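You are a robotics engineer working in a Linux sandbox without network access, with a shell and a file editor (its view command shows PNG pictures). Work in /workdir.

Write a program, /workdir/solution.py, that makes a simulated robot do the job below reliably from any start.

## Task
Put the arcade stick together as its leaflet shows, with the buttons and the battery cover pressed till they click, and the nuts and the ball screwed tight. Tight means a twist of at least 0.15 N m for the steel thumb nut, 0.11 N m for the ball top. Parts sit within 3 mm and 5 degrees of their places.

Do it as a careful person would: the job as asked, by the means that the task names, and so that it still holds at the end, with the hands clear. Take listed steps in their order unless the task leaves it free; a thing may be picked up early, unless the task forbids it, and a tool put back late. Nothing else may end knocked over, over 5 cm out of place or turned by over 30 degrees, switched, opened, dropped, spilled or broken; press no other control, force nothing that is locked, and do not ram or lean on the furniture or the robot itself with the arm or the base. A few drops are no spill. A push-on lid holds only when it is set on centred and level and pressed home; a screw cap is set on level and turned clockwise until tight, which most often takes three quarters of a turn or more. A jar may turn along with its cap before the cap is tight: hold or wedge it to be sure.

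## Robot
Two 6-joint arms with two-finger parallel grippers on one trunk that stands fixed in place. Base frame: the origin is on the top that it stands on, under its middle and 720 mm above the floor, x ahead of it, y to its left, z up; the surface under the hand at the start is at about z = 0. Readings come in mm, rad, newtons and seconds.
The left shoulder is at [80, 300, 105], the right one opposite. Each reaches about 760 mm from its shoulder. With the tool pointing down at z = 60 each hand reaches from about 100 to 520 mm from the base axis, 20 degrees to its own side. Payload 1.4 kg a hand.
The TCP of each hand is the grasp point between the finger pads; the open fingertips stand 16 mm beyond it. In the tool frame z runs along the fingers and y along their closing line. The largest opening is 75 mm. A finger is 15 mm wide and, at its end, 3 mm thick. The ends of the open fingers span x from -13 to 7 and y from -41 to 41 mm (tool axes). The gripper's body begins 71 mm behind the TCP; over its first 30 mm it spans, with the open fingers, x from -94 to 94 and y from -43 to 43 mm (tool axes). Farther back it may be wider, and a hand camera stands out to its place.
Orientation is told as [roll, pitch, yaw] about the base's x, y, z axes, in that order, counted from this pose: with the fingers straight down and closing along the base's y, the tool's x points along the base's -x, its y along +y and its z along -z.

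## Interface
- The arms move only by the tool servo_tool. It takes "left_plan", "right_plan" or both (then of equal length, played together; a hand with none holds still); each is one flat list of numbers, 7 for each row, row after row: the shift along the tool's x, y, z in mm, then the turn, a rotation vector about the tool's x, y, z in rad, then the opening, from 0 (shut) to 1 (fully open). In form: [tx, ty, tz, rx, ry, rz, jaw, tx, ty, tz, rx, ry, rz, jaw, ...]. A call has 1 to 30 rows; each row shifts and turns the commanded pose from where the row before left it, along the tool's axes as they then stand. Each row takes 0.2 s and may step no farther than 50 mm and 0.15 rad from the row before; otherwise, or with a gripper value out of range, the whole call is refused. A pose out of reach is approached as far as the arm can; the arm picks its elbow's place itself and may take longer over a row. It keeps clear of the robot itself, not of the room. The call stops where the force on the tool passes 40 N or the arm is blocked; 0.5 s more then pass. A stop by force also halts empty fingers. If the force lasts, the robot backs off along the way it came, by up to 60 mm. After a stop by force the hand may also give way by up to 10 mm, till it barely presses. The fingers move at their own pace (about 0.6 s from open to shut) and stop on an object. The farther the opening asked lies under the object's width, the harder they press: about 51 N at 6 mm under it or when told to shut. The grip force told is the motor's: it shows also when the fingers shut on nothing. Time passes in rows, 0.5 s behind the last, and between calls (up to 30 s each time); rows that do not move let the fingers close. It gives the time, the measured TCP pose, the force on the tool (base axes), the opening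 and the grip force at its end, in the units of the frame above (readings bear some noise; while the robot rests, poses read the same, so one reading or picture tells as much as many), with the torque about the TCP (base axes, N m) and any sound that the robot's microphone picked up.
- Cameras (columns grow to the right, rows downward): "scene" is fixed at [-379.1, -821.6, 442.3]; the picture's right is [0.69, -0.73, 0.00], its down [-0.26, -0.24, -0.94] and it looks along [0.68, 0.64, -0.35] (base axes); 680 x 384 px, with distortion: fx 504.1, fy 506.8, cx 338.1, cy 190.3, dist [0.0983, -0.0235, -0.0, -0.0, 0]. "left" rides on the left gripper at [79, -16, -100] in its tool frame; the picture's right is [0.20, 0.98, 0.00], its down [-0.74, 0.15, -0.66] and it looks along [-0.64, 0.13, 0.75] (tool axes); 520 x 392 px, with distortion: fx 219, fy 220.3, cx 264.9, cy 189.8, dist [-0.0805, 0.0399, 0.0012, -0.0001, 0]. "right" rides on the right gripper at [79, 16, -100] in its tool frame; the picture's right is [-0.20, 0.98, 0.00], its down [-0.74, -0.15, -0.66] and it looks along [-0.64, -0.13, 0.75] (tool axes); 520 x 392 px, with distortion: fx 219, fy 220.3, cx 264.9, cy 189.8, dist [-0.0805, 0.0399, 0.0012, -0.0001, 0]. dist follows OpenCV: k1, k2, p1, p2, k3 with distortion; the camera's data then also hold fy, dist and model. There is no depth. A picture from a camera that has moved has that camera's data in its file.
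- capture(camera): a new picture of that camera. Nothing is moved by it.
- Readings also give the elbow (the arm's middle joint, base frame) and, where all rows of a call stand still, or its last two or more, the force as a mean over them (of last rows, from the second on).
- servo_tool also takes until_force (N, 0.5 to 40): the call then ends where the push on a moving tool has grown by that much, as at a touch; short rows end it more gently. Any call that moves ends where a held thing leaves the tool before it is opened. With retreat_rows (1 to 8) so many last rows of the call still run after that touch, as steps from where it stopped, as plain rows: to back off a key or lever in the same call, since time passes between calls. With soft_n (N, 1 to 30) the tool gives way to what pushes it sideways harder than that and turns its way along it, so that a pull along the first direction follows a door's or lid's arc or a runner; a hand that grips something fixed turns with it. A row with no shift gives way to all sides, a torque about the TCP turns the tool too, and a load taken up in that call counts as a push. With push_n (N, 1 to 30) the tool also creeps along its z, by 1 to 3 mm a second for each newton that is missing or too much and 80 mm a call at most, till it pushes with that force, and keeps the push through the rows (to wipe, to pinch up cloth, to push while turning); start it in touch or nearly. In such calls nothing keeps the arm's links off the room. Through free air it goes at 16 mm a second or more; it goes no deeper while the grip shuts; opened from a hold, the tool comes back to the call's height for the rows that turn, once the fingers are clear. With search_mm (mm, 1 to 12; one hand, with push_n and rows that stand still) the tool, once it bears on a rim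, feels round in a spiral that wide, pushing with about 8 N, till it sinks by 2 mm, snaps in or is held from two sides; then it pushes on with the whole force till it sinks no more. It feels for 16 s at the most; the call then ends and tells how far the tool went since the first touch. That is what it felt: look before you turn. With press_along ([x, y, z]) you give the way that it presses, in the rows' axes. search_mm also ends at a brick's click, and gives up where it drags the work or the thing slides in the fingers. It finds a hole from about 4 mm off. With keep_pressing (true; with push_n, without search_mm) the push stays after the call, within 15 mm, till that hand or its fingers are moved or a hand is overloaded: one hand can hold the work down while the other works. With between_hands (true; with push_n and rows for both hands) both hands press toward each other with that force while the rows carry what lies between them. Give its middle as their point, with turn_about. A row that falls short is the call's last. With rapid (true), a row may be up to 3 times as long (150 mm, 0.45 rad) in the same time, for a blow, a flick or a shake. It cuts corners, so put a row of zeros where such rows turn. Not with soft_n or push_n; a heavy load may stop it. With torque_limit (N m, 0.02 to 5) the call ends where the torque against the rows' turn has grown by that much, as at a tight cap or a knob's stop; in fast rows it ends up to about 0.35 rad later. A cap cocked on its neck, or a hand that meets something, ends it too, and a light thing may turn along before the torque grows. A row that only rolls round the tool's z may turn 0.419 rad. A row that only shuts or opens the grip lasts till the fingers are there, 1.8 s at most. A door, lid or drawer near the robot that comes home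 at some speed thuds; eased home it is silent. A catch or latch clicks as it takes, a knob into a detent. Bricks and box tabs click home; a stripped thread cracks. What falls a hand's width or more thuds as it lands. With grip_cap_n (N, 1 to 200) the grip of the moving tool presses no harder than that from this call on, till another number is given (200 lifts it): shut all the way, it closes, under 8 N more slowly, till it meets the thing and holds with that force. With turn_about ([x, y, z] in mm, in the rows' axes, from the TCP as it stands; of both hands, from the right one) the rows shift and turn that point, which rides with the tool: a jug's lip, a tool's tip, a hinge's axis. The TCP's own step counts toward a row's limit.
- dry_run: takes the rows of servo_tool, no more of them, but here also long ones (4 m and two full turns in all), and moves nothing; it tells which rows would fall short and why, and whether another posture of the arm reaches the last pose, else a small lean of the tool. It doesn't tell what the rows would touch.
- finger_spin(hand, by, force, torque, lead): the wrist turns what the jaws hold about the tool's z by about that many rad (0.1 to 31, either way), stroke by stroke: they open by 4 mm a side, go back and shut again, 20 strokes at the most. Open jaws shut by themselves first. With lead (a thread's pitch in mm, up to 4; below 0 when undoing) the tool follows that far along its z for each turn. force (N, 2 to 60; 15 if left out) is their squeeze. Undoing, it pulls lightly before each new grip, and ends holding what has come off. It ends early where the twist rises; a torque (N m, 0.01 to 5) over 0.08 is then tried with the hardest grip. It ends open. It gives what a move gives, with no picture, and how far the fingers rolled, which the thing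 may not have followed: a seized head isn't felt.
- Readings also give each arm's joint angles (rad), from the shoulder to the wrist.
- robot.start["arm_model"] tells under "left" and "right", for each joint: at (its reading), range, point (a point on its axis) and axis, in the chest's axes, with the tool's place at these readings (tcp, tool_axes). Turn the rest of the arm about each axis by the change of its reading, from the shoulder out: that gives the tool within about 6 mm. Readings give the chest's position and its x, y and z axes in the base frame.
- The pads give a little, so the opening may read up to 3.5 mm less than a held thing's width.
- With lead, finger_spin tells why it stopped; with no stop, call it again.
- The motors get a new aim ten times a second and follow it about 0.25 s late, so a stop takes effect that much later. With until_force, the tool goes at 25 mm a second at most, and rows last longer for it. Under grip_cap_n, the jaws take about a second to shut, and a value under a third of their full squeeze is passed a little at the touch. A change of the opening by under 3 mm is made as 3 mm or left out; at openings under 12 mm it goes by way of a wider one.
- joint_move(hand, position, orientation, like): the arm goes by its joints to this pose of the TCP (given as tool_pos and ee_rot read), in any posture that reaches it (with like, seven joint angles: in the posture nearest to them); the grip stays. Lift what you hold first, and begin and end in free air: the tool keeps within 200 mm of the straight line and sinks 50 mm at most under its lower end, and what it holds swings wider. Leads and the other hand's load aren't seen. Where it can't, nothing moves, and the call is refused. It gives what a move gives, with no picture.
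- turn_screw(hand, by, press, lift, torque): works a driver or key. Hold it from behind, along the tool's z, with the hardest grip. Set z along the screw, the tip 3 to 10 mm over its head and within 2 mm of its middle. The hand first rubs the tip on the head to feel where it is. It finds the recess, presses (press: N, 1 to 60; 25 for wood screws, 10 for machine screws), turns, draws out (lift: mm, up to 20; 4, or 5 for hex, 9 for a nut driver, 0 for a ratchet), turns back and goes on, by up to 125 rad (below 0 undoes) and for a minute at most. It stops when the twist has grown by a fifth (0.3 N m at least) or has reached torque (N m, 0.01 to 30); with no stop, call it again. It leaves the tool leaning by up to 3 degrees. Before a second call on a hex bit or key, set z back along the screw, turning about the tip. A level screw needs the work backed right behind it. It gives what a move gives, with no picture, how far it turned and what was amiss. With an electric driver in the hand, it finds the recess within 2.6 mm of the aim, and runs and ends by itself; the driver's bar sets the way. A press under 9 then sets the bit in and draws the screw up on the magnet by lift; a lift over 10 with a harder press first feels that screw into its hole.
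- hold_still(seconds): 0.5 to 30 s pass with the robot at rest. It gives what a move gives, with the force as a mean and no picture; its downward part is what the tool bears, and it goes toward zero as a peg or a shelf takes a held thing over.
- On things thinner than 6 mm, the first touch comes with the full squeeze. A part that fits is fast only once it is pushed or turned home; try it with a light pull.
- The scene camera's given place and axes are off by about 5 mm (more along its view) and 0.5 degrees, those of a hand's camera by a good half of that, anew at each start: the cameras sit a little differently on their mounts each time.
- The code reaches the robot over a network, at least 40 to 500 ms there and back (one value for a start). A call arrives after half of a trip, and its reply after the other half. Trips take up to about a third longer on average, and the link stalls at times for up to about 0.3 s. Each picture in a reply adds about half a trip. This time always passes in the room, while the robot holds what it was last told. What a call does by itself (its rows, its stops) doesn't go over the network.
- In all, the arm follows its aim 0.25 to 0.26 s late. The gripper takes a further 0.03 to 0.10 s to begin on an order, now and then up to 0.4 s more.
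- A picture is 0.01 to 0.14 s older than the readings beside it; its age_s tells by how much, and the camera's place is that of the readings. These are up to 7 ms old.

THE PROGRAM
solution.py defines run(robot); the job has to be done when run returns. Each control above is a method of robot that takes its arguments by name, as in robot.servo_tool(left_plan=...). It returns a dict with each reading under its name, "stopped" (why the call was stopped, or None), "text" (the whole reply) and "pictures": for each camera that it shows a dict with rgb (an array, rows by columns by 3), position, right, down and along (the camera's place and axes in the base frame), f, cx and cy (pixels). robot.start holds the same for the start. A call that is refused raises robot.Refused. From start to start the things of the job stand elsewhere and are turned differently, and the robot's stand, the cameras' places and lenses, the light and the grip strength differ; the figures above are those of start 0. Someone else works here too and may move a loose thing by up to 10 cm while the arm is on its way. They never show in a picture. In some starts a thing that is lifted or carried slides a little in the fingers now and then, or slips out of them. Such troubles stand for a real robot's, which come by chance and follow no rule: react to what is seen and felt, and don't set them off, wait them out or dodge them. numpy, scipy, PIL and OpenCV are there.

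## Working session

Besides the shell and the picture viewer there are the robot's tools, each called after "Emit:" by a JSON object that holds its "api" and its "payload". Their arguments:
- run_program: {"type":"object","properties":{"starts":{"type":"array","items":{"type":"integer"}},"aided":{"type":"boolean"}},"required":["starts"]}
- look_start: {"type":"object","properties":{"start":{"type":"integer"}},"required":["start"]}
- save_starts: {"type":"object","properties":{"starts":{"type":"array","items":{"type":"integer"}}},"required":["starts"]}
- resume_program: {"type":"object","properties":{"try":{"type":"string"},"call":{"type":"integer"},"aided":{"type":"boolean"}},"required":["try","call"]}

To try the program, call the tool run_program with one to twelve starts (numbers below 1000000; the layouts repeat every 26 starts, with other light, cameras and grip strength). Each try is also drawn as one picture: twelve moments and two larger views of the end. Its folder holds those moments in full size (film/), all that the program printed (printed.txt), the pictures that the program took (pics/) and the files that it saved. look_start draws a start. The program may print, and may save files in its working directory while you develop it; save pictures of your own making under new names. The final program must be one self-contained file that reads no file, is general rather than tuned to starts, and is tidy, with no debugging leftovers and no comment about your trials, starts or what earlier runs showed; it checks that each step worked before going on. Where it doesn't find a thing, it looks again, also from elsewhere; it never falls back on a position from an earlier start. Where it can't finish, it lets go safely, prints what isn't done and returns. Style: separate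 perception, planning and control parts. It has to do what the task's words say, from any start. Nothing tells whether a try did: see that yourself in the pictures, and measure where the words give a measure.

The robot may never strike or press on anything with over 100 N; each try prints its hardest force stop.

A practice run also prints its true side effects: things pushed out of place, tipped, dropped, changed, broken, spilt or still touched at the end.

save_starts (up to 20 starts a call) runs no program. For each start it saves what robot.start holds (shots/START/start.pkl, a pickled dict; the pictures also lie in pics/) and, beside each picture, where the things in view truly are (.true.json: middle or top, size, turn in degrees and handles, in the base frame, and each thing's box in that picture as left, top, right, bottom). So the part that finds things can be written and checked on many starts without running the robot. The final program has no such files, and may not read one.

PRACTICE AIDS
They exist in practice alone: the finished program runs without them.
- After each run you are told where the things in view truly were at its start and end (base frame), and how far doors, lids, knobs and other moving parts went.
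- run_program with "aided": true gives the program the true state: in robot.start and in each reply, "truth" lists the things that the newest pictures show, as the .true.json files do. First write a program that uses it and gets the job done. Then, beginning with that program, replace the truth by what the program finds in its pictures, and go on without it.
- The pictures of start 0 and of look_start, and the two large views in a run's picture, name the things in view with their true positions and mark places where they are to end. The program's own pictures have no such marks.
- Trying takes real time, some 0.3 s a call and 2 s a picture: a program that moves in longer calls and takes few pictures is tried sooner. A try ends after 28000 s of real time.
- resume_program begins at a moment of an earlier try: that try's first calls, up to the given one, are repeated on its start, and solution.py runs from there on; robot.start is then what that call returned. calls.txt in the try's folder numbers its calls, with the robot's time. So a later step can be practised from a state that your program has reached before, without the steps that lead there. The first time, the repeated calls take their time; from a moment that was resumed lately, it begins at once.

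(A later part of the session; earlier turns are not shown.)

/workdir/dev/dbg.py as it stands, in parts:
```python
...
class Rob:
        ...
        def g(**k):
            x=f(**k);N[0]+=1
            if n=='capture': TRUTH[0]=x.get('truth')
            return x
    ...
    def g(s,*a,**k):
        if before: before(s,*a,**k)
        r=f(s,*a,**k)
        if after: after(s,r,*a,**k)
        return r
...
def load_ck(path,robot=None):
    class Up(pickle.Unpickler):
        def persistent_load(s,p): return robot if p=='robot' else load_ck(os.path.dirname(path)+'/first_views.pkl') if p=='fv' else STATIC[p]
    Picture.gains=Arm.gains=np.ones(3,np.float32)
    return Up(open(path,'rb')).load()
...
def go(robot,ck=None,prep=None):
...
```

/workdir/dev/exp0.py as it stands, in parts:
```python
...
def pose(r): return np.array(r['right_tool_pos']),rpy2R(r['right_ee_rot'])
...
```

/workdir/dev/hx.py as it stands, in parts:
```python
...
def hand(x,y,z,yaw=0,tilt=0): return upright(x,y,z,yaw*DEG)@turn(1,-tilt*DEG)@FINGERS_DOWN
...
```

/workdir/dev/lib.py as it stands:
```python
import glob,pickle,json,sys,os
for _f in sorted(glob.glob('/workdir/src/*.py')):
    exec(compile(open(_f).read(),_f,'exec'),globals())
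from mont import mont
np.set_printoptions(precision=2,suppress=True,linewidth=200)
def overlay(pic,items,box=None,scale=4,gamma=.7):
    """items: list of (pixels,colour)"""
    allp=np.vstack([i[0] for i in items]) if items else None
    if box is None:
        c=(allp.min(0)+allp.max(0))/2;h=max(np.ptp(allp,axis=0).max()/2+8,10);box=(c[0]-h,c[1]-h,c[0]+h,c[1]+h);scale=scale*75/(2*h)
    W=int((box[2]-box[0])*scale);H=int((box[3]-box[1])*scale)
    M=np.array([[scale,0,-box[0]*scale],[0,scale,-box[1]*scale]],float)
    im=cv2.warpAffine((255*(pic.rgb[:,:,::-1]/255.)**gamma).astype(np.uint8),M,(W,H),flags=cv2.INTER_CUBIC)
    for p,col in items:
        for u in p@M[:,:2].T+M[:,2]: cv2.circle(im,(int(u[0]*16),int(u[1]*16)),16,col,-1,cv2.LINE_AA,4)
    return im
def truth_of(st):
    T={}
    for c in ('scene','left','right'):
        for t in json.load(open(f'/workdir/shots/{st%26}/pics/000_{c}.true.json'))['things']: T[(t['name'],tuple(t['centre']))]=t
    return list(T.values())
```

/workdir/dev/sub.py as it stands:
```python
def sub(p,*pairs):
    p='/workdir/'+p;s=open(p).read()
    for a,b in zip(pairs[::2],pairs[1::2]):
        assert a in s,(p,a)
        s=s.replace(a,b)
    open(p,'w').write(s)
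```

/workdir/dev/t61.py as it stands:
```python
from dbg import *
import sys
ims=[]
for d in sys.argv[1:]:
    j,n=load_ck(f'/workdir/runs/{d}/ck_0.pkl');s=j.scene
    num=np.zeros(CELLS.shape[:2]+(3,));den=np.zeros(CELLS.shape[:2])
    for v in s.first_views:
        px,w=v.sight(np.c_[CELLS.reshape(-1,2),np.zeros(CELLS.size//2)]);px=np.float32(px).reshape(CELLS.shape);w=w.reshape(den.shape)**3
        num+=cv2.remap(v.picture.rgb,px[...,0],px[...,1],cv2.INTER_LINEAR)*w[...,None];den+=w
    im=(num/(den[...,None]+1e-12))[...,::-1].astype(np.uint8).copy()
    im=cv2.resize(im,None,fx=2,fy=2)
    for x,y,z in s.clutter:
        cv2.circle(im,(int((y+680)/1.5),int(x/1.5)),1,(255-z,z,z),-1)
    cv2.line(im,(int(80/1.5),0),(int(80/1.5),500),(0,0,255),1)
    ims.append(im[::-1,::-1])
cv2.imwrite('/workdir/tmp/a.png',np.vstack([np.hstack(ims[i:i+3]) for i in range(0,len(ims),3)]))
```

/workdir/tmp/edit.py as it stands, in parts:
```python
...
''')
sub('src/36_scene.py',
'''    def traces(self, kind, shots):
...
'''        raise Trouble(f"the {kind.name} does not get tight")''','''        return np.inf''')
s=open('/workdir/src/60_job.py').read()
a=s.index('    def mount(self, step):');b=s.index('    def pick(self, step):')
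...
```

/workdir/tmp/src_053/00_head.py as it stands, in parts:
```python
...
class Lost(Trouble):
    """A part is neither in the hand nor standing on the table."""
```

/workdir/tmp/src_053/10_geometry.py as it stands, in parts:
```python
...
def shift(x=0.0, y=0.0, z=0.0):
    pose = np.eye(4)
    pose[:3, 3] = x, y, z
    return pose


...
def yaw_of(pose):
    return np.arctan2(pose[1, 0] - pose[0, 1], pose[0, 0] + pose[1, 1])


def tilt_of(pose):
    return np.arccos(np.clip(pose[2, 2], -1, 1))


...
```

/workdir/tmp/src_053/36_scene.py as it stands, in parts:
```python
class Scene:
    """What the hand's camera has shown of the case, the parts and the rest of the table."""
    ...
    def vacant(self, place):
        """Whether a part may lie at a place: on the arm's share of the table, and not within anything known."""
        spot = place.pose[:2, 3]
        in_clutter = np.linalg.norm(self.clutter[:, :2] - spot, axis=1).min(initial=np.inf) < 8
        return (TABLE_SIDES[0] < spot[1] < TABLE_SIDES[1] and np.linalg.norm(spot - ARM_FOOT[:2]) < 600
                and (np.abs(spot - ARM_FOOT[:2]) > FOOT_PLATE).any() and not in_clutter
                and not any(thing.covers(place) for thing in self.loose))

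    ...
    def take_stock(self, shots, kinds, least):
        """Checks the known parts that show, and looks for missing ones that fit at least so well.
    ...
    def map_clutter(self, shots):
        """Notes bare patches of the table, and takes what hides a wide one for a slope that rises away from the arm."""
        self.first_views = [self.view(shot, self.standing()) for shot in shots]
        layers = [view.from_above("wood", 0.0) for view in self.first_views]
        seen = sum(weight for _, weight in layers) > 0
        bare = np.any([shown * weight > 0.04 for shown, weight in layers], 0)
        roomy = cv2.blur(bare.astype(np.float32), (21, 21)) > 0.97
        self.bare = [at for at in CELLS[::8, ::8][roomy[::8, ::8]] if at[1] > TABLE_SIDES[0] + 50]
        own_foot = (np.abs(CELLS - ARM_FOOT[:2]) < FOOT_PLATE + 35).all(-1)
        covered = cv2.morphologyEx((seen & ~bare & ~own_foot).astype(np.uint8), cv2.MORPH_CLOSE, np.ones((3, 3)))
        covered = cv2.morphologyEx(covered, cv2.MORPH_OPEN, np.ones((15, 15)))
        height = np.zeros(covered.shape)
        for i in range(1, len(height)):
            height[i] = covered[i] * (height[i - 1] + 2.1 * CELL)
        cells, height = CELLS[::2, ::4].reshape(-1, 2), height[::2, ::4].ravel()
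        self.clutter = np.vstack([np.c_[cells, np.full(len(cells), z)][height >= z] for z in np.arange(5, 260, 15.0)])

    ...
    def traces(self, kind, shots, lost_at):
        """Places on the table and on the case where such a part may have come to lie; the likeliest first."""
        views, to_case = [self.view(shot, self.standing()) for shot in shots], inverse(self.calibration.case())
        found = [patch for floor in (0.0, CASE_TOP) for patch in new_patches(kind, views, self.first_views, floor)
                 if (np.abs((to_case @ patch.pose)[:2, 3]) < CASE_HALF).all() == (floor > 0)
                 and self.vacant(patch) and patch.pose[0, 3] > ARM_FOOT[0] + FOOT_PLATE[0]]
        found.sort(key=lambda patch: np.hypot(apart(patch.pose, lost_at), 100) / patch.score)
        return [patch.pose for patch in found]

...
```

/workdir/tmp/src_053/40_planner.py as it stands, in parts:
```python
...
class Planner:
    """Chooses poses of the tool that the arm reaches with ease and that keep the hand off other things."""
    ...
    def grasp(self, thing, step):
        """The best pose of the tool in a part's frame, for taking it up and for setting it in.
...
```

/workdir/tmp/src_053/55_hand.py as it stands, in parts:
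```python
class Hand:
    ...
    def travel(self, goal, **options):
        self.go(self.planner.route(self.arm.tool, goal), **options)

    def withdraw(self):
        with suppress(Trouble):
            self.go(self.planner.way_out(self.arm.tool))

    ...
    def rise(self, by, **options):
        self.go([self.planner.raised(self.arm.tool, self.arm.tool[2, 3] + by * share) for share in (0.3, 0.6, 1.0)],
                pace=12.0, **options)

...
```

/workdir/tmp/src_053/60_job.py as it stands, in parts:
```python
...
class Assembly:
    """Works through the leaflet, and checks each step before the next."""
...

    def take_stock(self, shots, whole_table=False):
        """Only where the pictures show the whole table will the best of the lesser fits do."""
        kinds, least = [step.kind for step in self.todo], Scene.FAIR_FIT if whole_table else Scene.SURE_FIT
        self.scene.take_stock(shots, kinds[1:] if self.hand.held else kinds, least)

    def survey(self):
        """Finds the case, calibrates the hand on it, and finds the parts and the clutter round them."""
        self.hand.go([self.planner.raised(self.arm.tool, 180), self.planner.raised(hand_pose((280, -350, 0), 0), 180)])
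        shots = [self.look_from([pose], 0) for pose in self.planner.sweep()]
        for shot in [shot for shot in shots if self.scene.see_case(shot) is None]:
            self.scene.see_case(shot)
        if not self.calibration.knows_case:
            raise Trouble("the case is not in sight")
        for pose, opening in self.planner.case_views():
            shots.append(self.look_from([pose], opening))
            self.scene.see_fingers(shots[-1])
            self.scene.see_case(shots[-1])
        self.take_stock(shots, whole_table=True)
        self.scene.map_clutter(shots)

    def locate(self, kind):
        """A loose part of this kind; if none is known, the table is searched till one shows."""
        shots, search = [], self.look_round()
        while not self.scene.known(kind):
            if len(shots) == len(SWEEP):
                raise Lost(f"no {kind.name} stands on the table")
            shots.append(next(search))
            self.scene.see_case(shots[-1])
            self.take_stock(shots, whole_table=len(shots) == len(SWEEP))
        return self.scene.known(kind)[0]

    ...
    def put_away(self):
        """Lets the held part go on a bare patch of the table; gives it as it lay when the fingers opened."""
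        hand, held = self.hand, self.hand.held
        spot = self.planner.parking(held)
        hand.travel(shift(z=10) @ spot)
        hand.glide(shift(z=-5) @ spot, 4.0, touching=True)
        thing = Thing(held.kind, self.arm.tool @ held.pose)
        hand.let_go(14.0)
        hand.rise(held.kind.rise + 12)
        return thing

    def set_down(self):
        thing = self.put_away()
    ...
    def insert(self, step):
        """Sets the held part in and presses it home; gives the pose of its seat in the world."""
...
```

View /workdir/tmp/a.png

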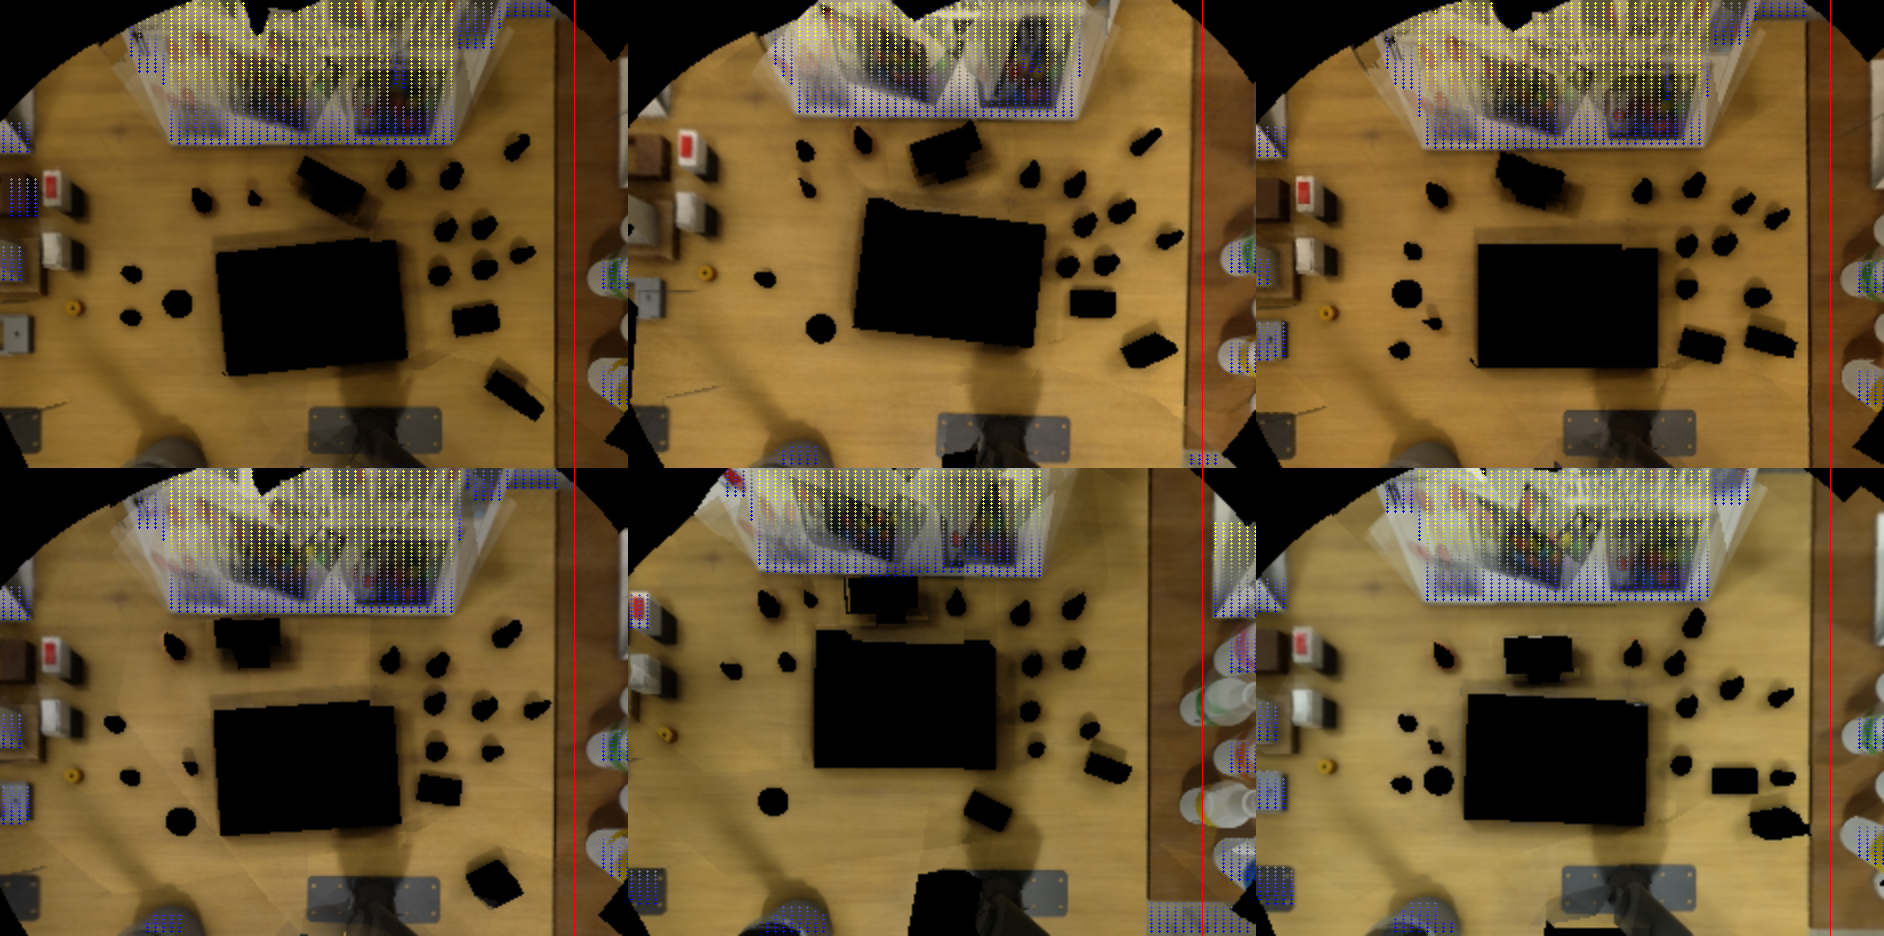

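```bash
cd /workdir/dev && python - <<'E'
from sub import sub
sub('src/36_scene.py',
'''        """Notes bare patches of the table, and takes what hides a wide one for a slope that rises away from the arm."""
''','''        """Notes bare patches of the table, and takes what hides a wide one for a slope that rises away from the arm.

        What stands beyond the table's edge is taken to be as high as a bottle."""
''',
'''        covered = cv2.morphologyEx(covered, cv2.MORPH_OPEN, np.ones((15, 15)))
        height = np.zeros(covered.shape)
        for i in range(1, len(height)):
            height[i] = covered[i] * (height[i - 1] + 2.1 * CELL)
''','''        narrow, wide = (cv2.morphologyEx(covered, cv2.MORPH_OPEN, np.ones((size, size))) for size in (7, 15))
        height = np.zeros(covered.shape)
        for i in range(1, len(height)):
            height[i] = wide[i] * (height[i - 1] + 2.1 * CELL)
        height = np.maximum(height, 100.0 * narrow * (CELLS[..., 1] < TABLE_SIDES[0] + 40))
''',
'''                 and self.vacant(patch) and patch.pose[0, 3] > ARM_FOOT[0] + FOOT_PLATE[0]]''',
'''                 and self.vacant(patch) and ((patch.pose[:2, 3] - ARM_FOOT[:2]) * [1, -1] > FOOT_PLATE).any()]''')
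sub('src/60_job.py',
'''    def take_stock(self, shots, whole_table=False):
        """Only where the pictures show the whole table will the best of the lesser fits do."""
        kinds, least = [step.kind for step in self.todo], Scene.FAIR_FIT if whole_table else Scene.SURE_FIT
''','''    def take_stock(self, shots, least=Scene.SURE_FIT):
        """Only where the pictures show the whole table may the best of the lesser fits do."""
        kinds = [step.kind for step in self.todo]
''',
'self.take_stock(shots, whole_table=True)','self.take_stock(shots, Scene.FAIR_FIT)',
'self.take_stock(shots, whole_table=len(shots) == len(SWEEP))','self.take_stock(shots, Scene.GOOD_FIT if len(shots) == len(SWEEP) else Scene.SURE_FIT)',
'''        hand.travel(shift(z=10) @ spot)
''','''        hand.travel(shift(z=22) @ spot)
''',
'''        hand.rise(held.kind.rise + 12)
        return thing
''','''        hand.rise(held.kind.rise + 12)
        hand.withdraw()
        return thing
''')
E
sed -i 's/j,n=load_ck(f.\/workdir\/runs\/{d}\/ck_0.pkl.);s=j.scene/&\n    shots_v=s.first_views;s.view=lambda v,so=None:v;s.map_clutter(shots_v)/' t61.py; OMP_NUM_THREADS=1 python t61.py 053_start312 053_start241 053_start204 053_start255 053_start273 053_start309
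```

```text
(no output)
```

View /workdir/tmp/a.png

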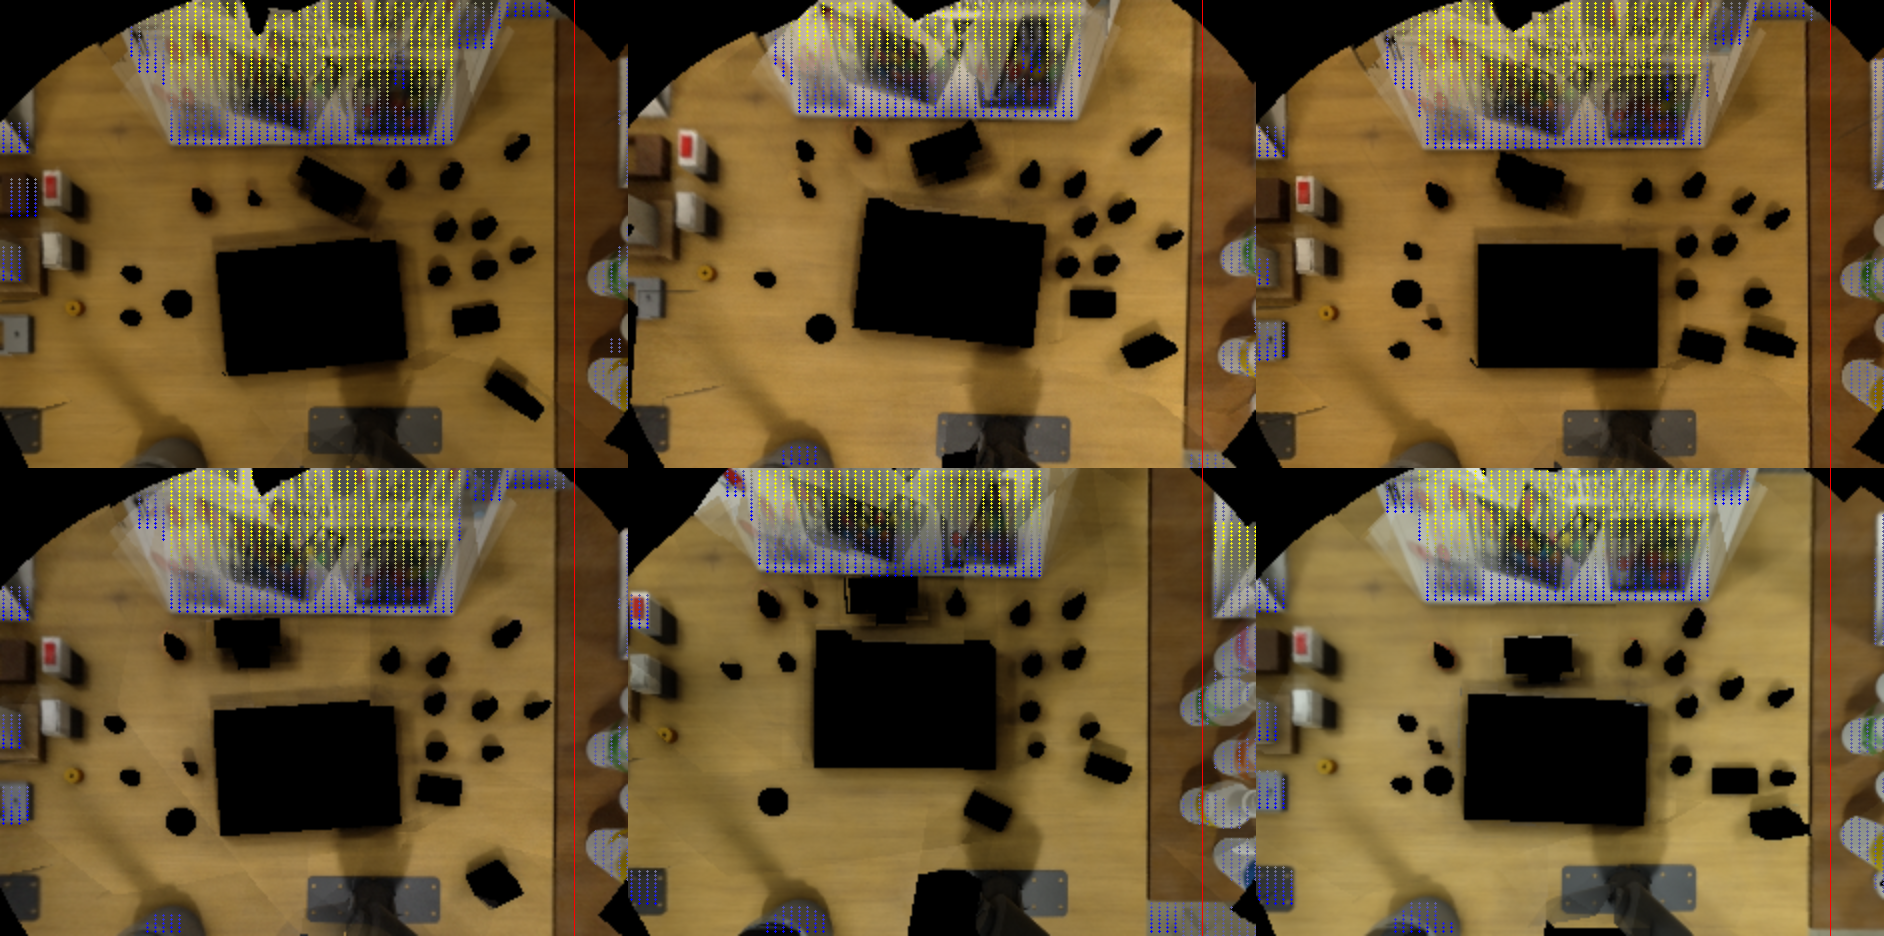

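```bash
cd /workdir/dev && python - <<'E'
from sub import sub
sub('src/36_scene.py',
'''        What stands beyond the table's edge is taken to be as high as a bottle."""
''','''        Whatever stands beyond the table's edge is taken for a low wall along it."""
''',
'''        height = np.maximum(height, 100.0 * narrow * (CELLS[..., 1] < TABLE_SIDES[0] + 40))
''','''        beyond = narrow * (np.abs(CELLS[..., 0] - 300) < 200) * (CELLS[..., 1] < TABLE_SIDES[0] + 40)
        height = np.maximum(height, 100.0 * beyond.any(0))
''')
E
OMP_NUM_THREADS=1 python t61.py 053_start312 053_start241 053_start220 053_start255 053_start231 053_start250 053_start272 053_start306 053_start311; python -c "
import cv2
a=cv2.imread('/workdir/tmp/a.png');cv2.imwrite('/workdir/tmp/a.png',cv2.resize(a,None,fx=.7,fy=.7,interpolation=cv2.INTER_AREA))"
```

```text
(no output)
```

View /workdir/tmp/a.png

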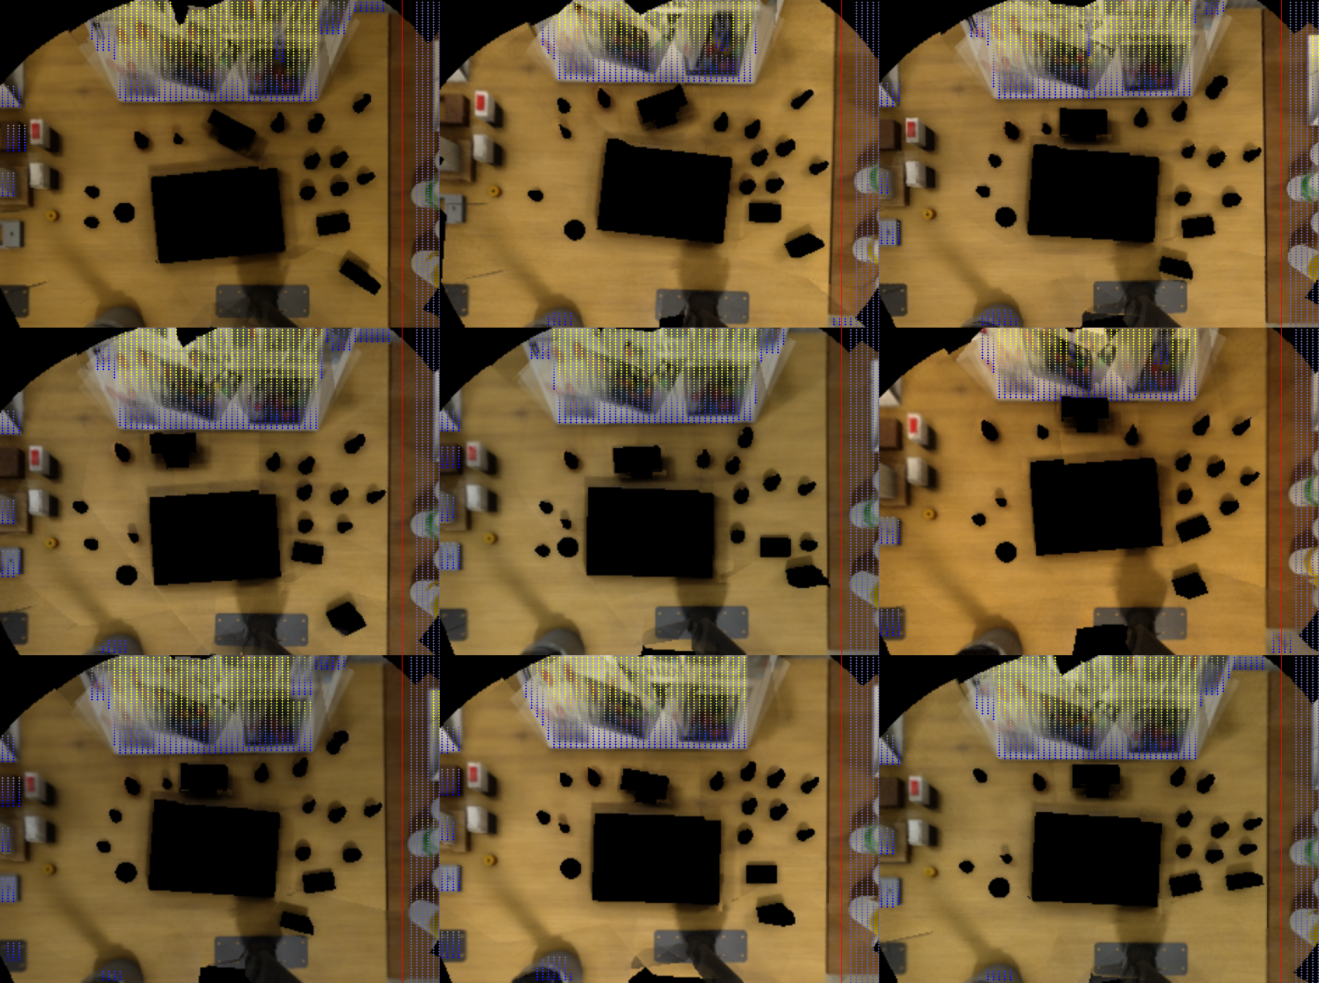

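```bash
cd /workdir/dev && cat > t62.py <<'E'
from dbg import *
import sys,glob,dbg
dbg.log=lambda *a:None
Arm.may_pass=lambda s,w,o=None:True
ch=Planner.cheapest;C=[0]
def c2(s,options,*a,**k):
    C[0]=min([o[0] for o in options],default=np.inf);return ch(s,options,*a,**k)
Planner.cheapest=c2
for d in sorted(glob.glob('/workdir/runs/05[23]*/ck_0.pkl')):
    j,n=load_ck(d);s=j.scene;old=s.clutter
    s.view=lambda v,so=None:v;s.map_clutter(s.first_views);new=s.clutter
    out=[]
    for t in s.loose:
        if t.pose[1,3]<-470:
            st=next(x for x in LEAFLET if x.kind is t.kind);r=[]
            for s.clutter in (old,new):
                t0=time.time()
                try: g=j.planner.grasp(t,st);r.append((C[0],yaw_of(g@FINGERS_DOWN)/DEG,tilt_of(g@FINGERS_DOWN)/DEG,time.time()-t0))
                except Trouble: r.append((np.inf,0,0,0))
            if abs(r[0][0]-r[1][0])>0.05: out.append(f"{t.kind.name} {t.pose[:2,3].round()} {np.round(r,1).tolist()}")
    print(d.split('/')[-2],len(old),len(new),out,flush=True)
E
OMP_NUM_THREADS=1 python t62.py; cd ..; cat > solution.py <<'E'
import sys
sys.path.insert(0,'/workdir/dev')
import dbg
dbg.LAST[0]=0
def prep(j):
    s=j.scene;s.view=lambda v,so=None:v;s.map_clutter(s.first_views);del s.view
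    j.hand.held=None
    si=dbg.Assembly.set_in;pk=dbg.Assembly.pick;first=[True]
    def pick(s,st):
        if first[0]: first[0]=False;raise dbg.Lost('resumed')
        pk(s,st)
    dbg.Assembly.pick=pick
def run(robot):
    n=241 if abs(robot.start['right_tool_pos'][0]-190)<30 else 312
    dbg.go(robot,f'/workdir/runs/053_start{n}/ck_r1.pkl',prep=prep)
E
```

```text
052_start119 16608 20384 []
052_start120 10136 14058 []
052_start211 15702 20362 []
052_start245 10235 13702 []
052_start249 16244 20052 []
052_start263 14468 19108 []
052_start265 15968 19791 []
052_start266 17346 21024 []
052_start272 16962 21379 []
052_start299 13158 19510 []
052_start300 17169 20998 []
052_start317 15453 19294 []
053_start204 16890 21551 []
053_start220 16320 20607 []
053_start231 15946 20565 ['white button [ 234. -524.] [[0.0, -45.0, 0.0, 0.4], [0.1, -15.0, 0.0, 0.5]]']
053_start241 11270 15125 ['white button [ 338. -544.] [[0.0, -45.0, 0.0, 0.5], [0.1, -15.0, 0.0, 0.6]]']
053_start250 9955 13844 []
053_start255 17034 20849 []
053_start272 16608 20669 []
053_start273 13042 19659 []
053_start306 16124 20729 []
053_start309 15773 20420 ['white button [ 235. -523.] [[0.0, -45.0, 0.0, 0.3], [0.1, -15.0, 0.0, 0.5]]']
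053_start311 17895 21666 []
053_start312 16439 20262 []
```

Emit:
{"api": "resume_program", "payload": {"try": "053_start312", "call": 83, "aided": true}}

```text
start 312: the program ran to its end; ended at 611 s after 200 calls; force stops 0; side effects: none; picture: runs/055_start312/film.png
truly, at the start (base frame, mm): arcade stick case middle [242.0, -205.0, 32.0], turned -84.0 degrees; joystick unit middle [412.0, -234.0, 38.0], turned -28.0 degrees; shaft sleeve middle [405.0, -120.0, 17.0], turned -68.0 degrees; dust washer middle [250.0, -5.0, 6.0], turned -71.0 degrees; battery pack middle [122.0, -494.0, 17.0], turned -125.0 degrees; battery cover middle [224.0, -448.0, 7.0], turned -80.0 degrees; white arcade button middle [320.0, -514.0, 14.0], turned -89.0 degrees; white arcade button middle [475.0, -505.0, 14.0], turned -83.0 degrees; red arcade button middle [290.0, -395.0, 14.0], turned -93.0 degrees; yellow arcade button middle [359.0, -459.0, 14.0], turned -94.0 degrees; green arcade button middle [356.0, -404.0, 14.0], turned -78.0 degrees; blue arcade button middle [299.0, -460.0, 14.0], turned -95.0 degrees; orange arcade button middle [436.0, -333.0, 14.0], turned -101.0 degrees; purple arcade button middle [435.0, -412.0, 14.0], turned -69.0 degrees; steel thumb nut middle [293.0, 62.0, 5.0], turned -61.0 degrees; steel thumb nut middle [228.0, 64.0, 5.0], turned -93.0 degrees
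truly, at the end (base frame, mm): arcade stick case middle [242.0, -205.0, 32.0], turned -84.0 degrees; joystick unit middle [412.0, -234.0, 38.0], turned -28.0 degrees; shaft sleeve middle [405.0, -120.0, 17.0], turned -68.0 degrees; dust washer middle [250.0, -5.0, 6.0], turned -71.0 degrees; battery pack middle [300.0, -185.0, 39.0], turned 96.0 degrees; battery cover middle [224.0, -448.0, 7.0], turned -80.0 degrees; white arcade button middle [320.0, -514.0, 14.0], turned -89.0 degrees; white arcade button middle [475.0, -505.0, 14.0], turned -83.0 degrees; red arcade button middle [290.0, -395.0, 14.0], turned -93.0 degrees; yellow arcade button middle [359.0, -459.0, 14.0], turned -94.0 degrees; green arcade button middle [356.0, -404.0, 14.0], turned -78.0 degrees; blue arcade button middle [299.0, -460.0, 14.0], turned -95.0 degrees; orange arcade button middle [436.0, -333.0, 14.0], turned -101.0 degrees; purple arcade button middle [435.0, -412.0, 14.0], turned -69.0 degrees; steel thumb nut middle [293.0, 62.0, 5.0], turned -61.0 degrees; steel thumb nut middle [225.0, 61.0, 5.0], turned -93.0 degrees
Trying again: resumed.
The arcade stick is put together.
clock 610.9 calls 283
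```

Emit:
{"api": "resume_program", "payload": {"try": "053_start241", "call": 82, "aided": true}}

```text
start 241: the program ran to its end; ended at 458 s after 176 calls; force stops 0; side effects: none; picture: runs/056_start241/film.png
truly, at the start (base frame, mm): arcade stick case middle [296.0, -213.0, 32.0], turned -95.0 degrees; joystick unit middle [467.0, -208.0, 38.0], turned 20.0 degrees; shaft sleeve middle [421.0, 0.0, 17.0], turned -91.0 degrees; dust washer middle [217.0, -23.0, 6.0], turned -94.0 degrees; battery pack middle [197.0, -503.0, 17.0], turned -63.0 degrees; battery cover middle [264.0, -426.0, 7.0], turned -91.0 degrees; white arcade button middle [499.0, -491.0, 14.0], turned -79.0 degrees; white arcade button middle [360.0, -533.0, 14.0], turned -99.0 degrees; red arcade button middle [317.0, -388.0, 14.0], turned -90.0 degrees; yellow arcade button middle [400.0, -463.0, 14.0], turned -87.0 degrees; green arcade button middle [449.0, -329.0, 14.0], turned -68.0 degrees; blue arcade button middle [322.0, -443.0, 14.0], turned -73.0 degrees; orange arcade button middle [437.0, -395.0, 14.0], turned -81.0 degrees; purple arcade button middle [379.0, -411.0, 14.0], turned -81.0 degrees; steel thumb nut middle [288.0, 60.0, 5.0], turned -89.0 degrees; steel thumb nut middle [478.0, 6.0, 5.0], turned -65.0 degrees
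truly, at the end (base frame, mm): arcade stick case middle [296.0, -213.0, 32.0], turned -95.0 degrees; joystick unit middle [467.0, -208.0, 38.0], turned 20.0 degrees; shaft sleeve middle [421.0, 0.0, 17.0], turned -91.0 degrees; dust washer middle [217.0, -23.0, 6.0], turned -94.0 degrees; battery pack middle [355.0, -203.0, 39.0], turned 85.0 degrees; battery cover middle [264.0, -426.0, 7.0], turned -91.0 degrees; white arcade button middle [499.0, -491.0, 14.0], turned -79.0 degrees; white arcade button middle [360.0, -533.0, 14.0], turned -99.0 degrees; red arcade button middle [317.0, -388.0, 14.0], turned -90.0 degrees; yellow arcade button middle [400.0, -463.0, 14.0], turned -87.0 degrees; green arcade button middle [449.0, -329.0, 14.0], turned -68.0 degrees; blue arcade button middle [322.0, -443.0, 14.0], turned -73.0 degrees; orange arcade button middle [437.0, -395.0, 14.0], turned -81.0 degrees; purple arcade button middle [379.0, -411.0, 14.0], turned -81.0 degrees; steel thumb nut middle [478.0, 6.0, 5.0], turned -65.0 degrees; ball top middle [491.0, -82.0, 16.0], turned -82.0 degrees
Trying again: resumed.
The arcade stick is put together.
clock 458.1 calls 258
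```

```bash
cd /workdir && for r in 055_start312 056_start241; do echo == $r; grep -v "^    #\|shot #\|  case \|  stock\|settled\|may_pass\|held same" runs/$r/debug.txt | cut -c1-250; grep -c leant runs/$r/debug.txt; done
```

```text
== 055_start312
=== 0 battery pack t 141.0
CHECKPOINT ck_0 call 83
  TROUBLE resumed
CHECKPOINT ck_r1 call 85
  FALL traces [[135, -524, 0]] 1
  FALL near [ 135. -524.    0.] views 4 -> [ 138.9 -516.5   14.4] tilt 91 s 0.86 #130
  FALL seen [ 138.9 -516.5   14.4] tilt 91 s 0.86
  FALL waist lean 30 rel 61 roll 31 open 69
  FALL put [333.9  18.9  19.6] tilt 22 s 1.00
  TRUTH scene [('arcade stick case', [242.0, -205.0, 32.0], [0.0, 65.0], -84.0, 0), ('battery pack', [341.0, 19.0, 17.0], [0.0, 33.0], 42.0, 180), ('battery cover', [224.0, -448.0, 7.0], [0.0, 14.0], -80.0, 0)]
  TRUTH right [('arcade stick case', [242.0, -205.0, 32.0], [0.0, 65.0], -84.0, 0), ('battery pack', [341.0, 19.0, 17.0], [0.0, 33.0], 42.0, 180)]
  FALL near [334.  19.   0.] views 4 -> [335.5  17.3  13.4] tilt 179 s 0.96 #168
  FALL seen [335.5  17.3  13.4] tilt 179 s 0.96
  FALL again [335.5  17.3  13.4] tilt 179 s 0.96
  FALL waist lean 40 rel 140 roll 87 open 70
  FALL put [333.4  18.2  19.6] tilt 101 s 1.00
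  TRUTH scene [('arcade stick case', [242.0, -205.0, 32.0], [0.0, 65.0], -84.0, 0), ('battery pack', [343.0, 25.0, 15.0], [0.0, 30.0], 39.0, 90)]
  TRUTH right [('arcade stick case', [242.0, -205.0, 32.0], [0.0, 65.0], -84.0, 0), ('battery pack', [343.0, 25.0, 15.0], [0.0, 30.0], 39.0, 90)]
  FALL near [333.  18.   0.] views 4 -> [339.5  22.5  14. ] tilt 90 s 0.86 #204
  FALL seen [339.5  22.5  14. ] tilt 90 s 0.86
  FALL again [339.5  22.5  14. ] tilt 90 s 0.86
  FALL waist lean 30 rel 60 roll 82 open 69
  FALL put [336.   16.   20.4] tilt 20 s 1.00
  TRUTH scene [('arcade stick case', [242.0, -205.0, 32.0], [0.0, 65.0], -84.0, 0), ('battery pack', [335.0, 25.0, 17.0], [0.0, 33.0], 45.0, 0)]
  TRUTH right [('arcade stick case', [242.0, -205.0, 32.0], [0.0, 65.0], -84.0, 0), ('battery pack', [335.0, 25.0, 17.0], [0.0, 33.0], 45.0, 0)]
  FALL near [336.  16.   0.] views 4 -> [329.7  23.   15.6] tilt 0 s 0.96 #238
  FALL seen [330.1  23.1  16. ] tilt 0 s 0.97
  FALL again [330.1  23.1  16. ] tilt 0 s 0.97
  FALL RECOVERED battery pack
  grasp at [330.  23.] roll -5 lean 8 clear 42 strain 0.0 r 420 foot inf skew 0 off [-0.  0.] 
  grasp at [331.  23.] roll -5 lean 8 clear 42 strain 0.0 r 420 foot inf skew 0 off [-0.  0.] 
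  grasped [ 2.11 -0.35 38.84] axis [-7.8  0. ] 0.81
  feel_in True
0
== 056_start241
=== 0 battery pack t 110.2
CHECKPOINT ck_0 call 82
  TROUBLE resumed
CHECKPOINT ck_r1 call 84
  FALL traces [[81, -515, 0]] 1
  FALL near [  81. -515.    0.] views 4 -> [  97.  -500.5   14.5] tilt 178 s 0.94 #129
  FALL seen [  97.  -500.5   14.5] tilt 178 s 0.94
  FALL waist lean 40 rel 140 roll -89 open 49
  FALL put [335.7  -9.4  27.3] tilt 99 s 1.00
  TRUTH scene [('arcade stick case', [296.0, -213.0, 32.0], [0.0, 65.0], -95.0, 0), ('battery pack', [350.0, -4.0, 27.0], [0.0, 54.0], -39.0, 90), ('battery cover', [264.0, -426.0, 7.0], [0.0, 14.0], -91.0, 0)]
  TRUTH right [('arcade stick case', [296.0, -213.0, 32.0], [0.0, 65.0], -95.0, 0), ('battery pack', [350.0, -4.0, 27.0], [0.0, 54.0], -39.0, 90), ('battery cover', [264.0, -426.0, 7.0], [0.0, 14.0], -91.0, 0)]
  FALL near [336.  -9.   0.] views 4 -> [341.2 -12.9  25.3] tilt 91 s 0.90 #172
  FALL seen [341.2 -12.9  25.3] tilt 91 s 0.90
  FALL again [341.2 -12.9  25.3] tilt 91 s 0.90
  FALL waist lean 40 rel 51 roll -87 open 45
  FALL put [334.4  18.1  19.2] tilt 12 s 1.00
  TRUTH scene [('arcade stick case', [296.0, -213.0, 32.0], [0.0, 65.0], -95.0, 0), ('battery pack', [347.0, 26.0, 17.0], [0.0, 33.0], 137.0, 0), ('battery cover', [264.0, -426.0, 7.0], [0.0, 14.0], -91.0, 0)]
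  TRUTH right [('arcade stick case', [296.0, -213.0, 32.0], [0.0, 65.0], -95.0, 0), ('battery pack', [347.0, 26.0, 17.0], [0.0, 33.0], 137.0, 0), ('battery cover', [264.0, -426.0, 7.0], [0.0, 14.0], -91.0, 0)]
  FALL near [334.  18.   0.] views 4 -> [338.1  17.1  16.1] tilt 0 s 0.91 #218
  FALL seen [338.4  17.3  16. ] tilt 0 s 0.92
  FALL again [338.4  17.3  16. ] tilt 0 s 0.92
  FALL RECOVERED battery pack
  grasp at [338.  17.] roll 87 lean -0 clear 56 strain 0.0 r 422 foot inf skew 0 off [-0.  0.] 
  grasp at [338.  18.] roll 87 lean -0 clear 56 strain 0.0 r 422 foot inf skew 0 off [0. 0.] 
  grasped [ 0.71 -0.46 39.31] axis [-0.  -0.2] 0.91
  feel_in True
0
```

```bash
cd /workdir && cp -r src tmp/src_056
for f in runs/*/debug.txt; do grep -H -B1 -A2 "TROUBLE the .* slipped" $f | grep -v practice | head -4 | cut -c1-330; done | grep -v "TRUTH scene" | sed 's/; the commanded.*//' | tail -90 | cut -c1-300
```

```text
runs/030_start8/debug.txt-    #353 t572 n5 tcp [ 284.5 -107.3  160.1] y33 F [-0.1 -0.8  0.1] Mz 0.01 w 0.0 g 28.1 part [-5.5  7.8 97.7]  ['stopped in row 4 (right hand): the held thing left the tool
runs/030_start8/debug.txt:  TROUBLE the thumb nut slipped out of the fingers
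runs/030_start8/debug.txt-  TRUTH right [('arcade stick case', [329.0, -204.0, 32.0], [0.0, 65.0], -81.0, 0), ('steel thumb nut', [357.0, 51.0, 5.0], [0.0, 9.0], -101.0, 0), ('steel thumb nut', [264.0, -125.0, 63.0], [59.0, 68.0], -88.0, 0)]
runs/035_start36/debug.txt-    #311 t474 n16 tcp [ 461.  -133.8  155.9] y15 F [0.3 0.1 0.7] Mz 0.05 w 0.0 g 39.4  ['stopped in row 6 (right hand): the held thing left the tool
runs/035_start36/debug.txt:  TROUBLE the joystick unit slipped out of the fingers
runs/035_start36/debug.txt-  TRUTH right [('arcade stick case', [336.0, -203.0, 32.0], [0.0, 65.0], -91.0, 0), ('joystick unit', [444.0, -83.0, 38.0], [-5.0, 81.0], 4.0, 55)]
runs/041_start0/debug.txt-    #381 t559 n14 tcp [ 408.4 -539.8   37.8] y-2 F [ 1.2 -1.   1.7] Mz 0.02 w 0.0 g 25.0  ['stopped in row 14 (right hand): the held thing left the tool
runs/041_start0/debug.txt:  TROUBLE the white button slipped out of the fingers
runs/041_start0/debug.txt-  TRUTH right [('arcade stick case', [242.0, -205.0, 32.0], [0.0, 65.0], -84.0, 0), ('white arcade button', [434.0, -539.0, 15.0], [-5.0, 35.0], -91.0, 121), ('white arcade button', [311.0, -260.0, 45.0], [30.0, 59.0], 57.0, 0)]
runs/041_start3/debug.txt-    #302 t628 n12 tcp [ 165.8 -546.5  136.9] y-90 F [ 0.5  0.8 -0.4] Mz 0.0 w 35.8 g 0.1  ['stopped in row 4 (right hand): the held thing left the tool
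runs/041_start3/debug.txt:  TROUBLE the battery pack slipped out of the fingers
runs/041_start3/debug.txt-  TRUTH right [('arcade stick case', [272.0, -206.0, 32.0], [0.0, 65.0], -99.0, 0), ('battery pack', [160.0, -566.0, 15.0], [0.0, 30.0], -178.0, 90), ('battery cover', [213.0, -453.0, 7.0], [0.0, 14.0], -104.0, 0)]
runs/041_start7/debug.txt-    #806 t1123 n16 tcp [277.2  43.7 148.4] y57 F [ 0.3  0.5 -0.9] Mz 0.05 w 0.8 g 0.1  ['heard: thud', 'stopped in row 7 (right hand): the held thing left the tool
runs/041_start7/debug.txt:  TROUBLE the thumb nut slipped out of the fingers
runs/041_start7/debug.txt-  TRUTH right [('arcade stick case', [296.0, -213.0, 32.0], [0.0, 65.0], -95.0, 0), ('steel thumb nut', [192.0, 61.0, 11.0], [-4.0, 26.0], 179.0, 90), ('steel thumb nut', [478.0, 6.0, 5.0], [0.0, 9.0], -65.0, 0)]
runs/045_start118/debug.txt-    #1219 t1967 n9 tcp [273.5 -65.  151.2] y47 F [ 0.1  0.9 -0.4] Mz 0.0 w 0.0 g 41.0  ['heard: thud', 'stopped in row 6 (right hand): the held thing left the tool
runs/045_start118/debug.txt:  TROUBLE the shaft sleeve slipped out of the fingers
runs/045_start118/debug.txt-  TRUTH right [('arcade stick case', [297.0, -214.0, 32.0], [0.0, 65.0], -88.0, 0), ('shaft sleeve', [256.0, -1.0, 8.0], [-3.0, 20.0], 160.0, 90)]
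runs/045_start125/debug.txt-    #492 t728 n3 tcp [ 420.8 -458.4   12.7] y-1 F [ 2.8 -1.3  1.4] Mz 0.04 w 0.0 g 44.2  
runs/045_start125/debug.txt:  TROUBLE the green button slipped out of the fingers
runs/045_start125/debug.txt-  TRUTH right [('arcade stick case', [252.0, -199.0, 32.0], [0.0, 65.0], -86.0, 0), ('green arcade button', [420.0, -428.0, 16.0], [-9.0, 42.0], 87.0, 80)]
runs/052_start249/debug.txt-    #296 t356 n11 tcp [ 299.8 -374.1  147.3] y-12 F [-1.3  0.2 -1.6] Mz 0.07 w 0.0 g 19.8  ['stopped in row 5 (right hand): the held thing left the tool
runs/052_start249/debug.txt:  TROUBLE the red button slipped out of the fingers
runs/052_start249/debug.txt-  TRUTH right [('arcade stick case', [252.0, -203.0, 32.0], [0.0, 65.0], -98.0, 0), ('red arcade button', [294.0, -395.0, 14.0], [0.0, 29.0], -114.0, 0)]
runs/053_start241/debug.txt-    #78 t108 n25 tcp [ 184.3 -506.2  149. ] y-61 F [-1.3  1.3 -1.3] Mz -0.02 w 7.3 g 0.1  ['stopped in row 6 (right hand): the held thing left the tool
runs/053_start241/debug.txt:  TROUBLE the battery pack slipped out of the fingers
runs/053_start241/debug.txt-  TRUTH right [('arcade stick case', [296.0, -213.0, 32.0], [0.0, 65.0], -95.0, 0), ('battery pack', [116.0, -496.0, 17.0], [0.0, 33.0], -163.0, 180), ('battery cover', [264.0, -426.0, 7.0], [0.0, 14.0], -91.0, 0)]
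runs/053_start312/debug.txt-    #79 t137 n34 tcp [ 119.2 -496.2  135.9] y-125 F [-1.   0.6 -1.2] Mz 0.01 w 0.0 g 4.4  ['stopped in row 4 (right hand): the held thing left the tool
runs/053_start312/debug.txt:  TROUBLE the battery pack slipped out of the fingers
runs/053_start312/debug.txt-  TRUTH right [('arcade stick case', [242.0, -205.0, 32.0], [0.0, 65.0], -84.0, 0), ('battery pack', [143.0, -514.0, 15.0], [0.0, 30.0], -131.0, 90), ('battery cover', [224.0, -448.0, 7.0], [0.0, 14.0], -80.0, 0)]
```

```bash
cd /workdir && cat dev/build.sh; sh dev/build.sh; awk 'length>120{print FILENAME": "FNR}' solution.py; python - <<'E'
import ast,re,collections
s=open('/workdir/solution.py').read();t=ast.parse(s)
defs=set()
for n in ast.walk(t):
    if isinstance(n,(ast.FunctionDef,ast.ClassDef)): defs.add(n.name)
    elif isinstance(n,ast.Name) and isinstance(n.ctx,ast.Store): defs.add(n.id)
    elif isinstance(n,ast.Attribute) and isinstance(n.ctx,ast.Store): defs.add(n.attr)
    elif isinstance(n,ast.alias): defs.add(n.asname or n.name)
    elif isinstance(n,ast.arg): defs.add(n.arg)
use=collections.Counter()
for n in ast.walk(t):
    if isinstance(n,ast.Name) and isinstance(n.ctx,ast.Load): use[n.id]+=1
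    elif isinstance(n,ast.Attribute) and isinstance(n.ctx,ast.Load): use[n.attr]+=1
print('unused:',sorted(d for d in defs if not use[d]))
E
grep -n -i "open(\|truth\|start [0-9]\|debug\|trial\|workdir" solution.py; wc solution.py; cp solution.py tmp/solution_057.py
```

```text
#!/bin/sh
cd /workdir; cat src/*.py > solution.py; python3 -c "import ast,sys;ast.parse(open('solution.py').read())"; wc -l solution.py
1964 solution.py
unused: ['_', '__init__', '__post_init__']
508:        """Capped contrast across an outline; pixels may hold several trial outlines."""
 1964 11730 98871 solution.py
```

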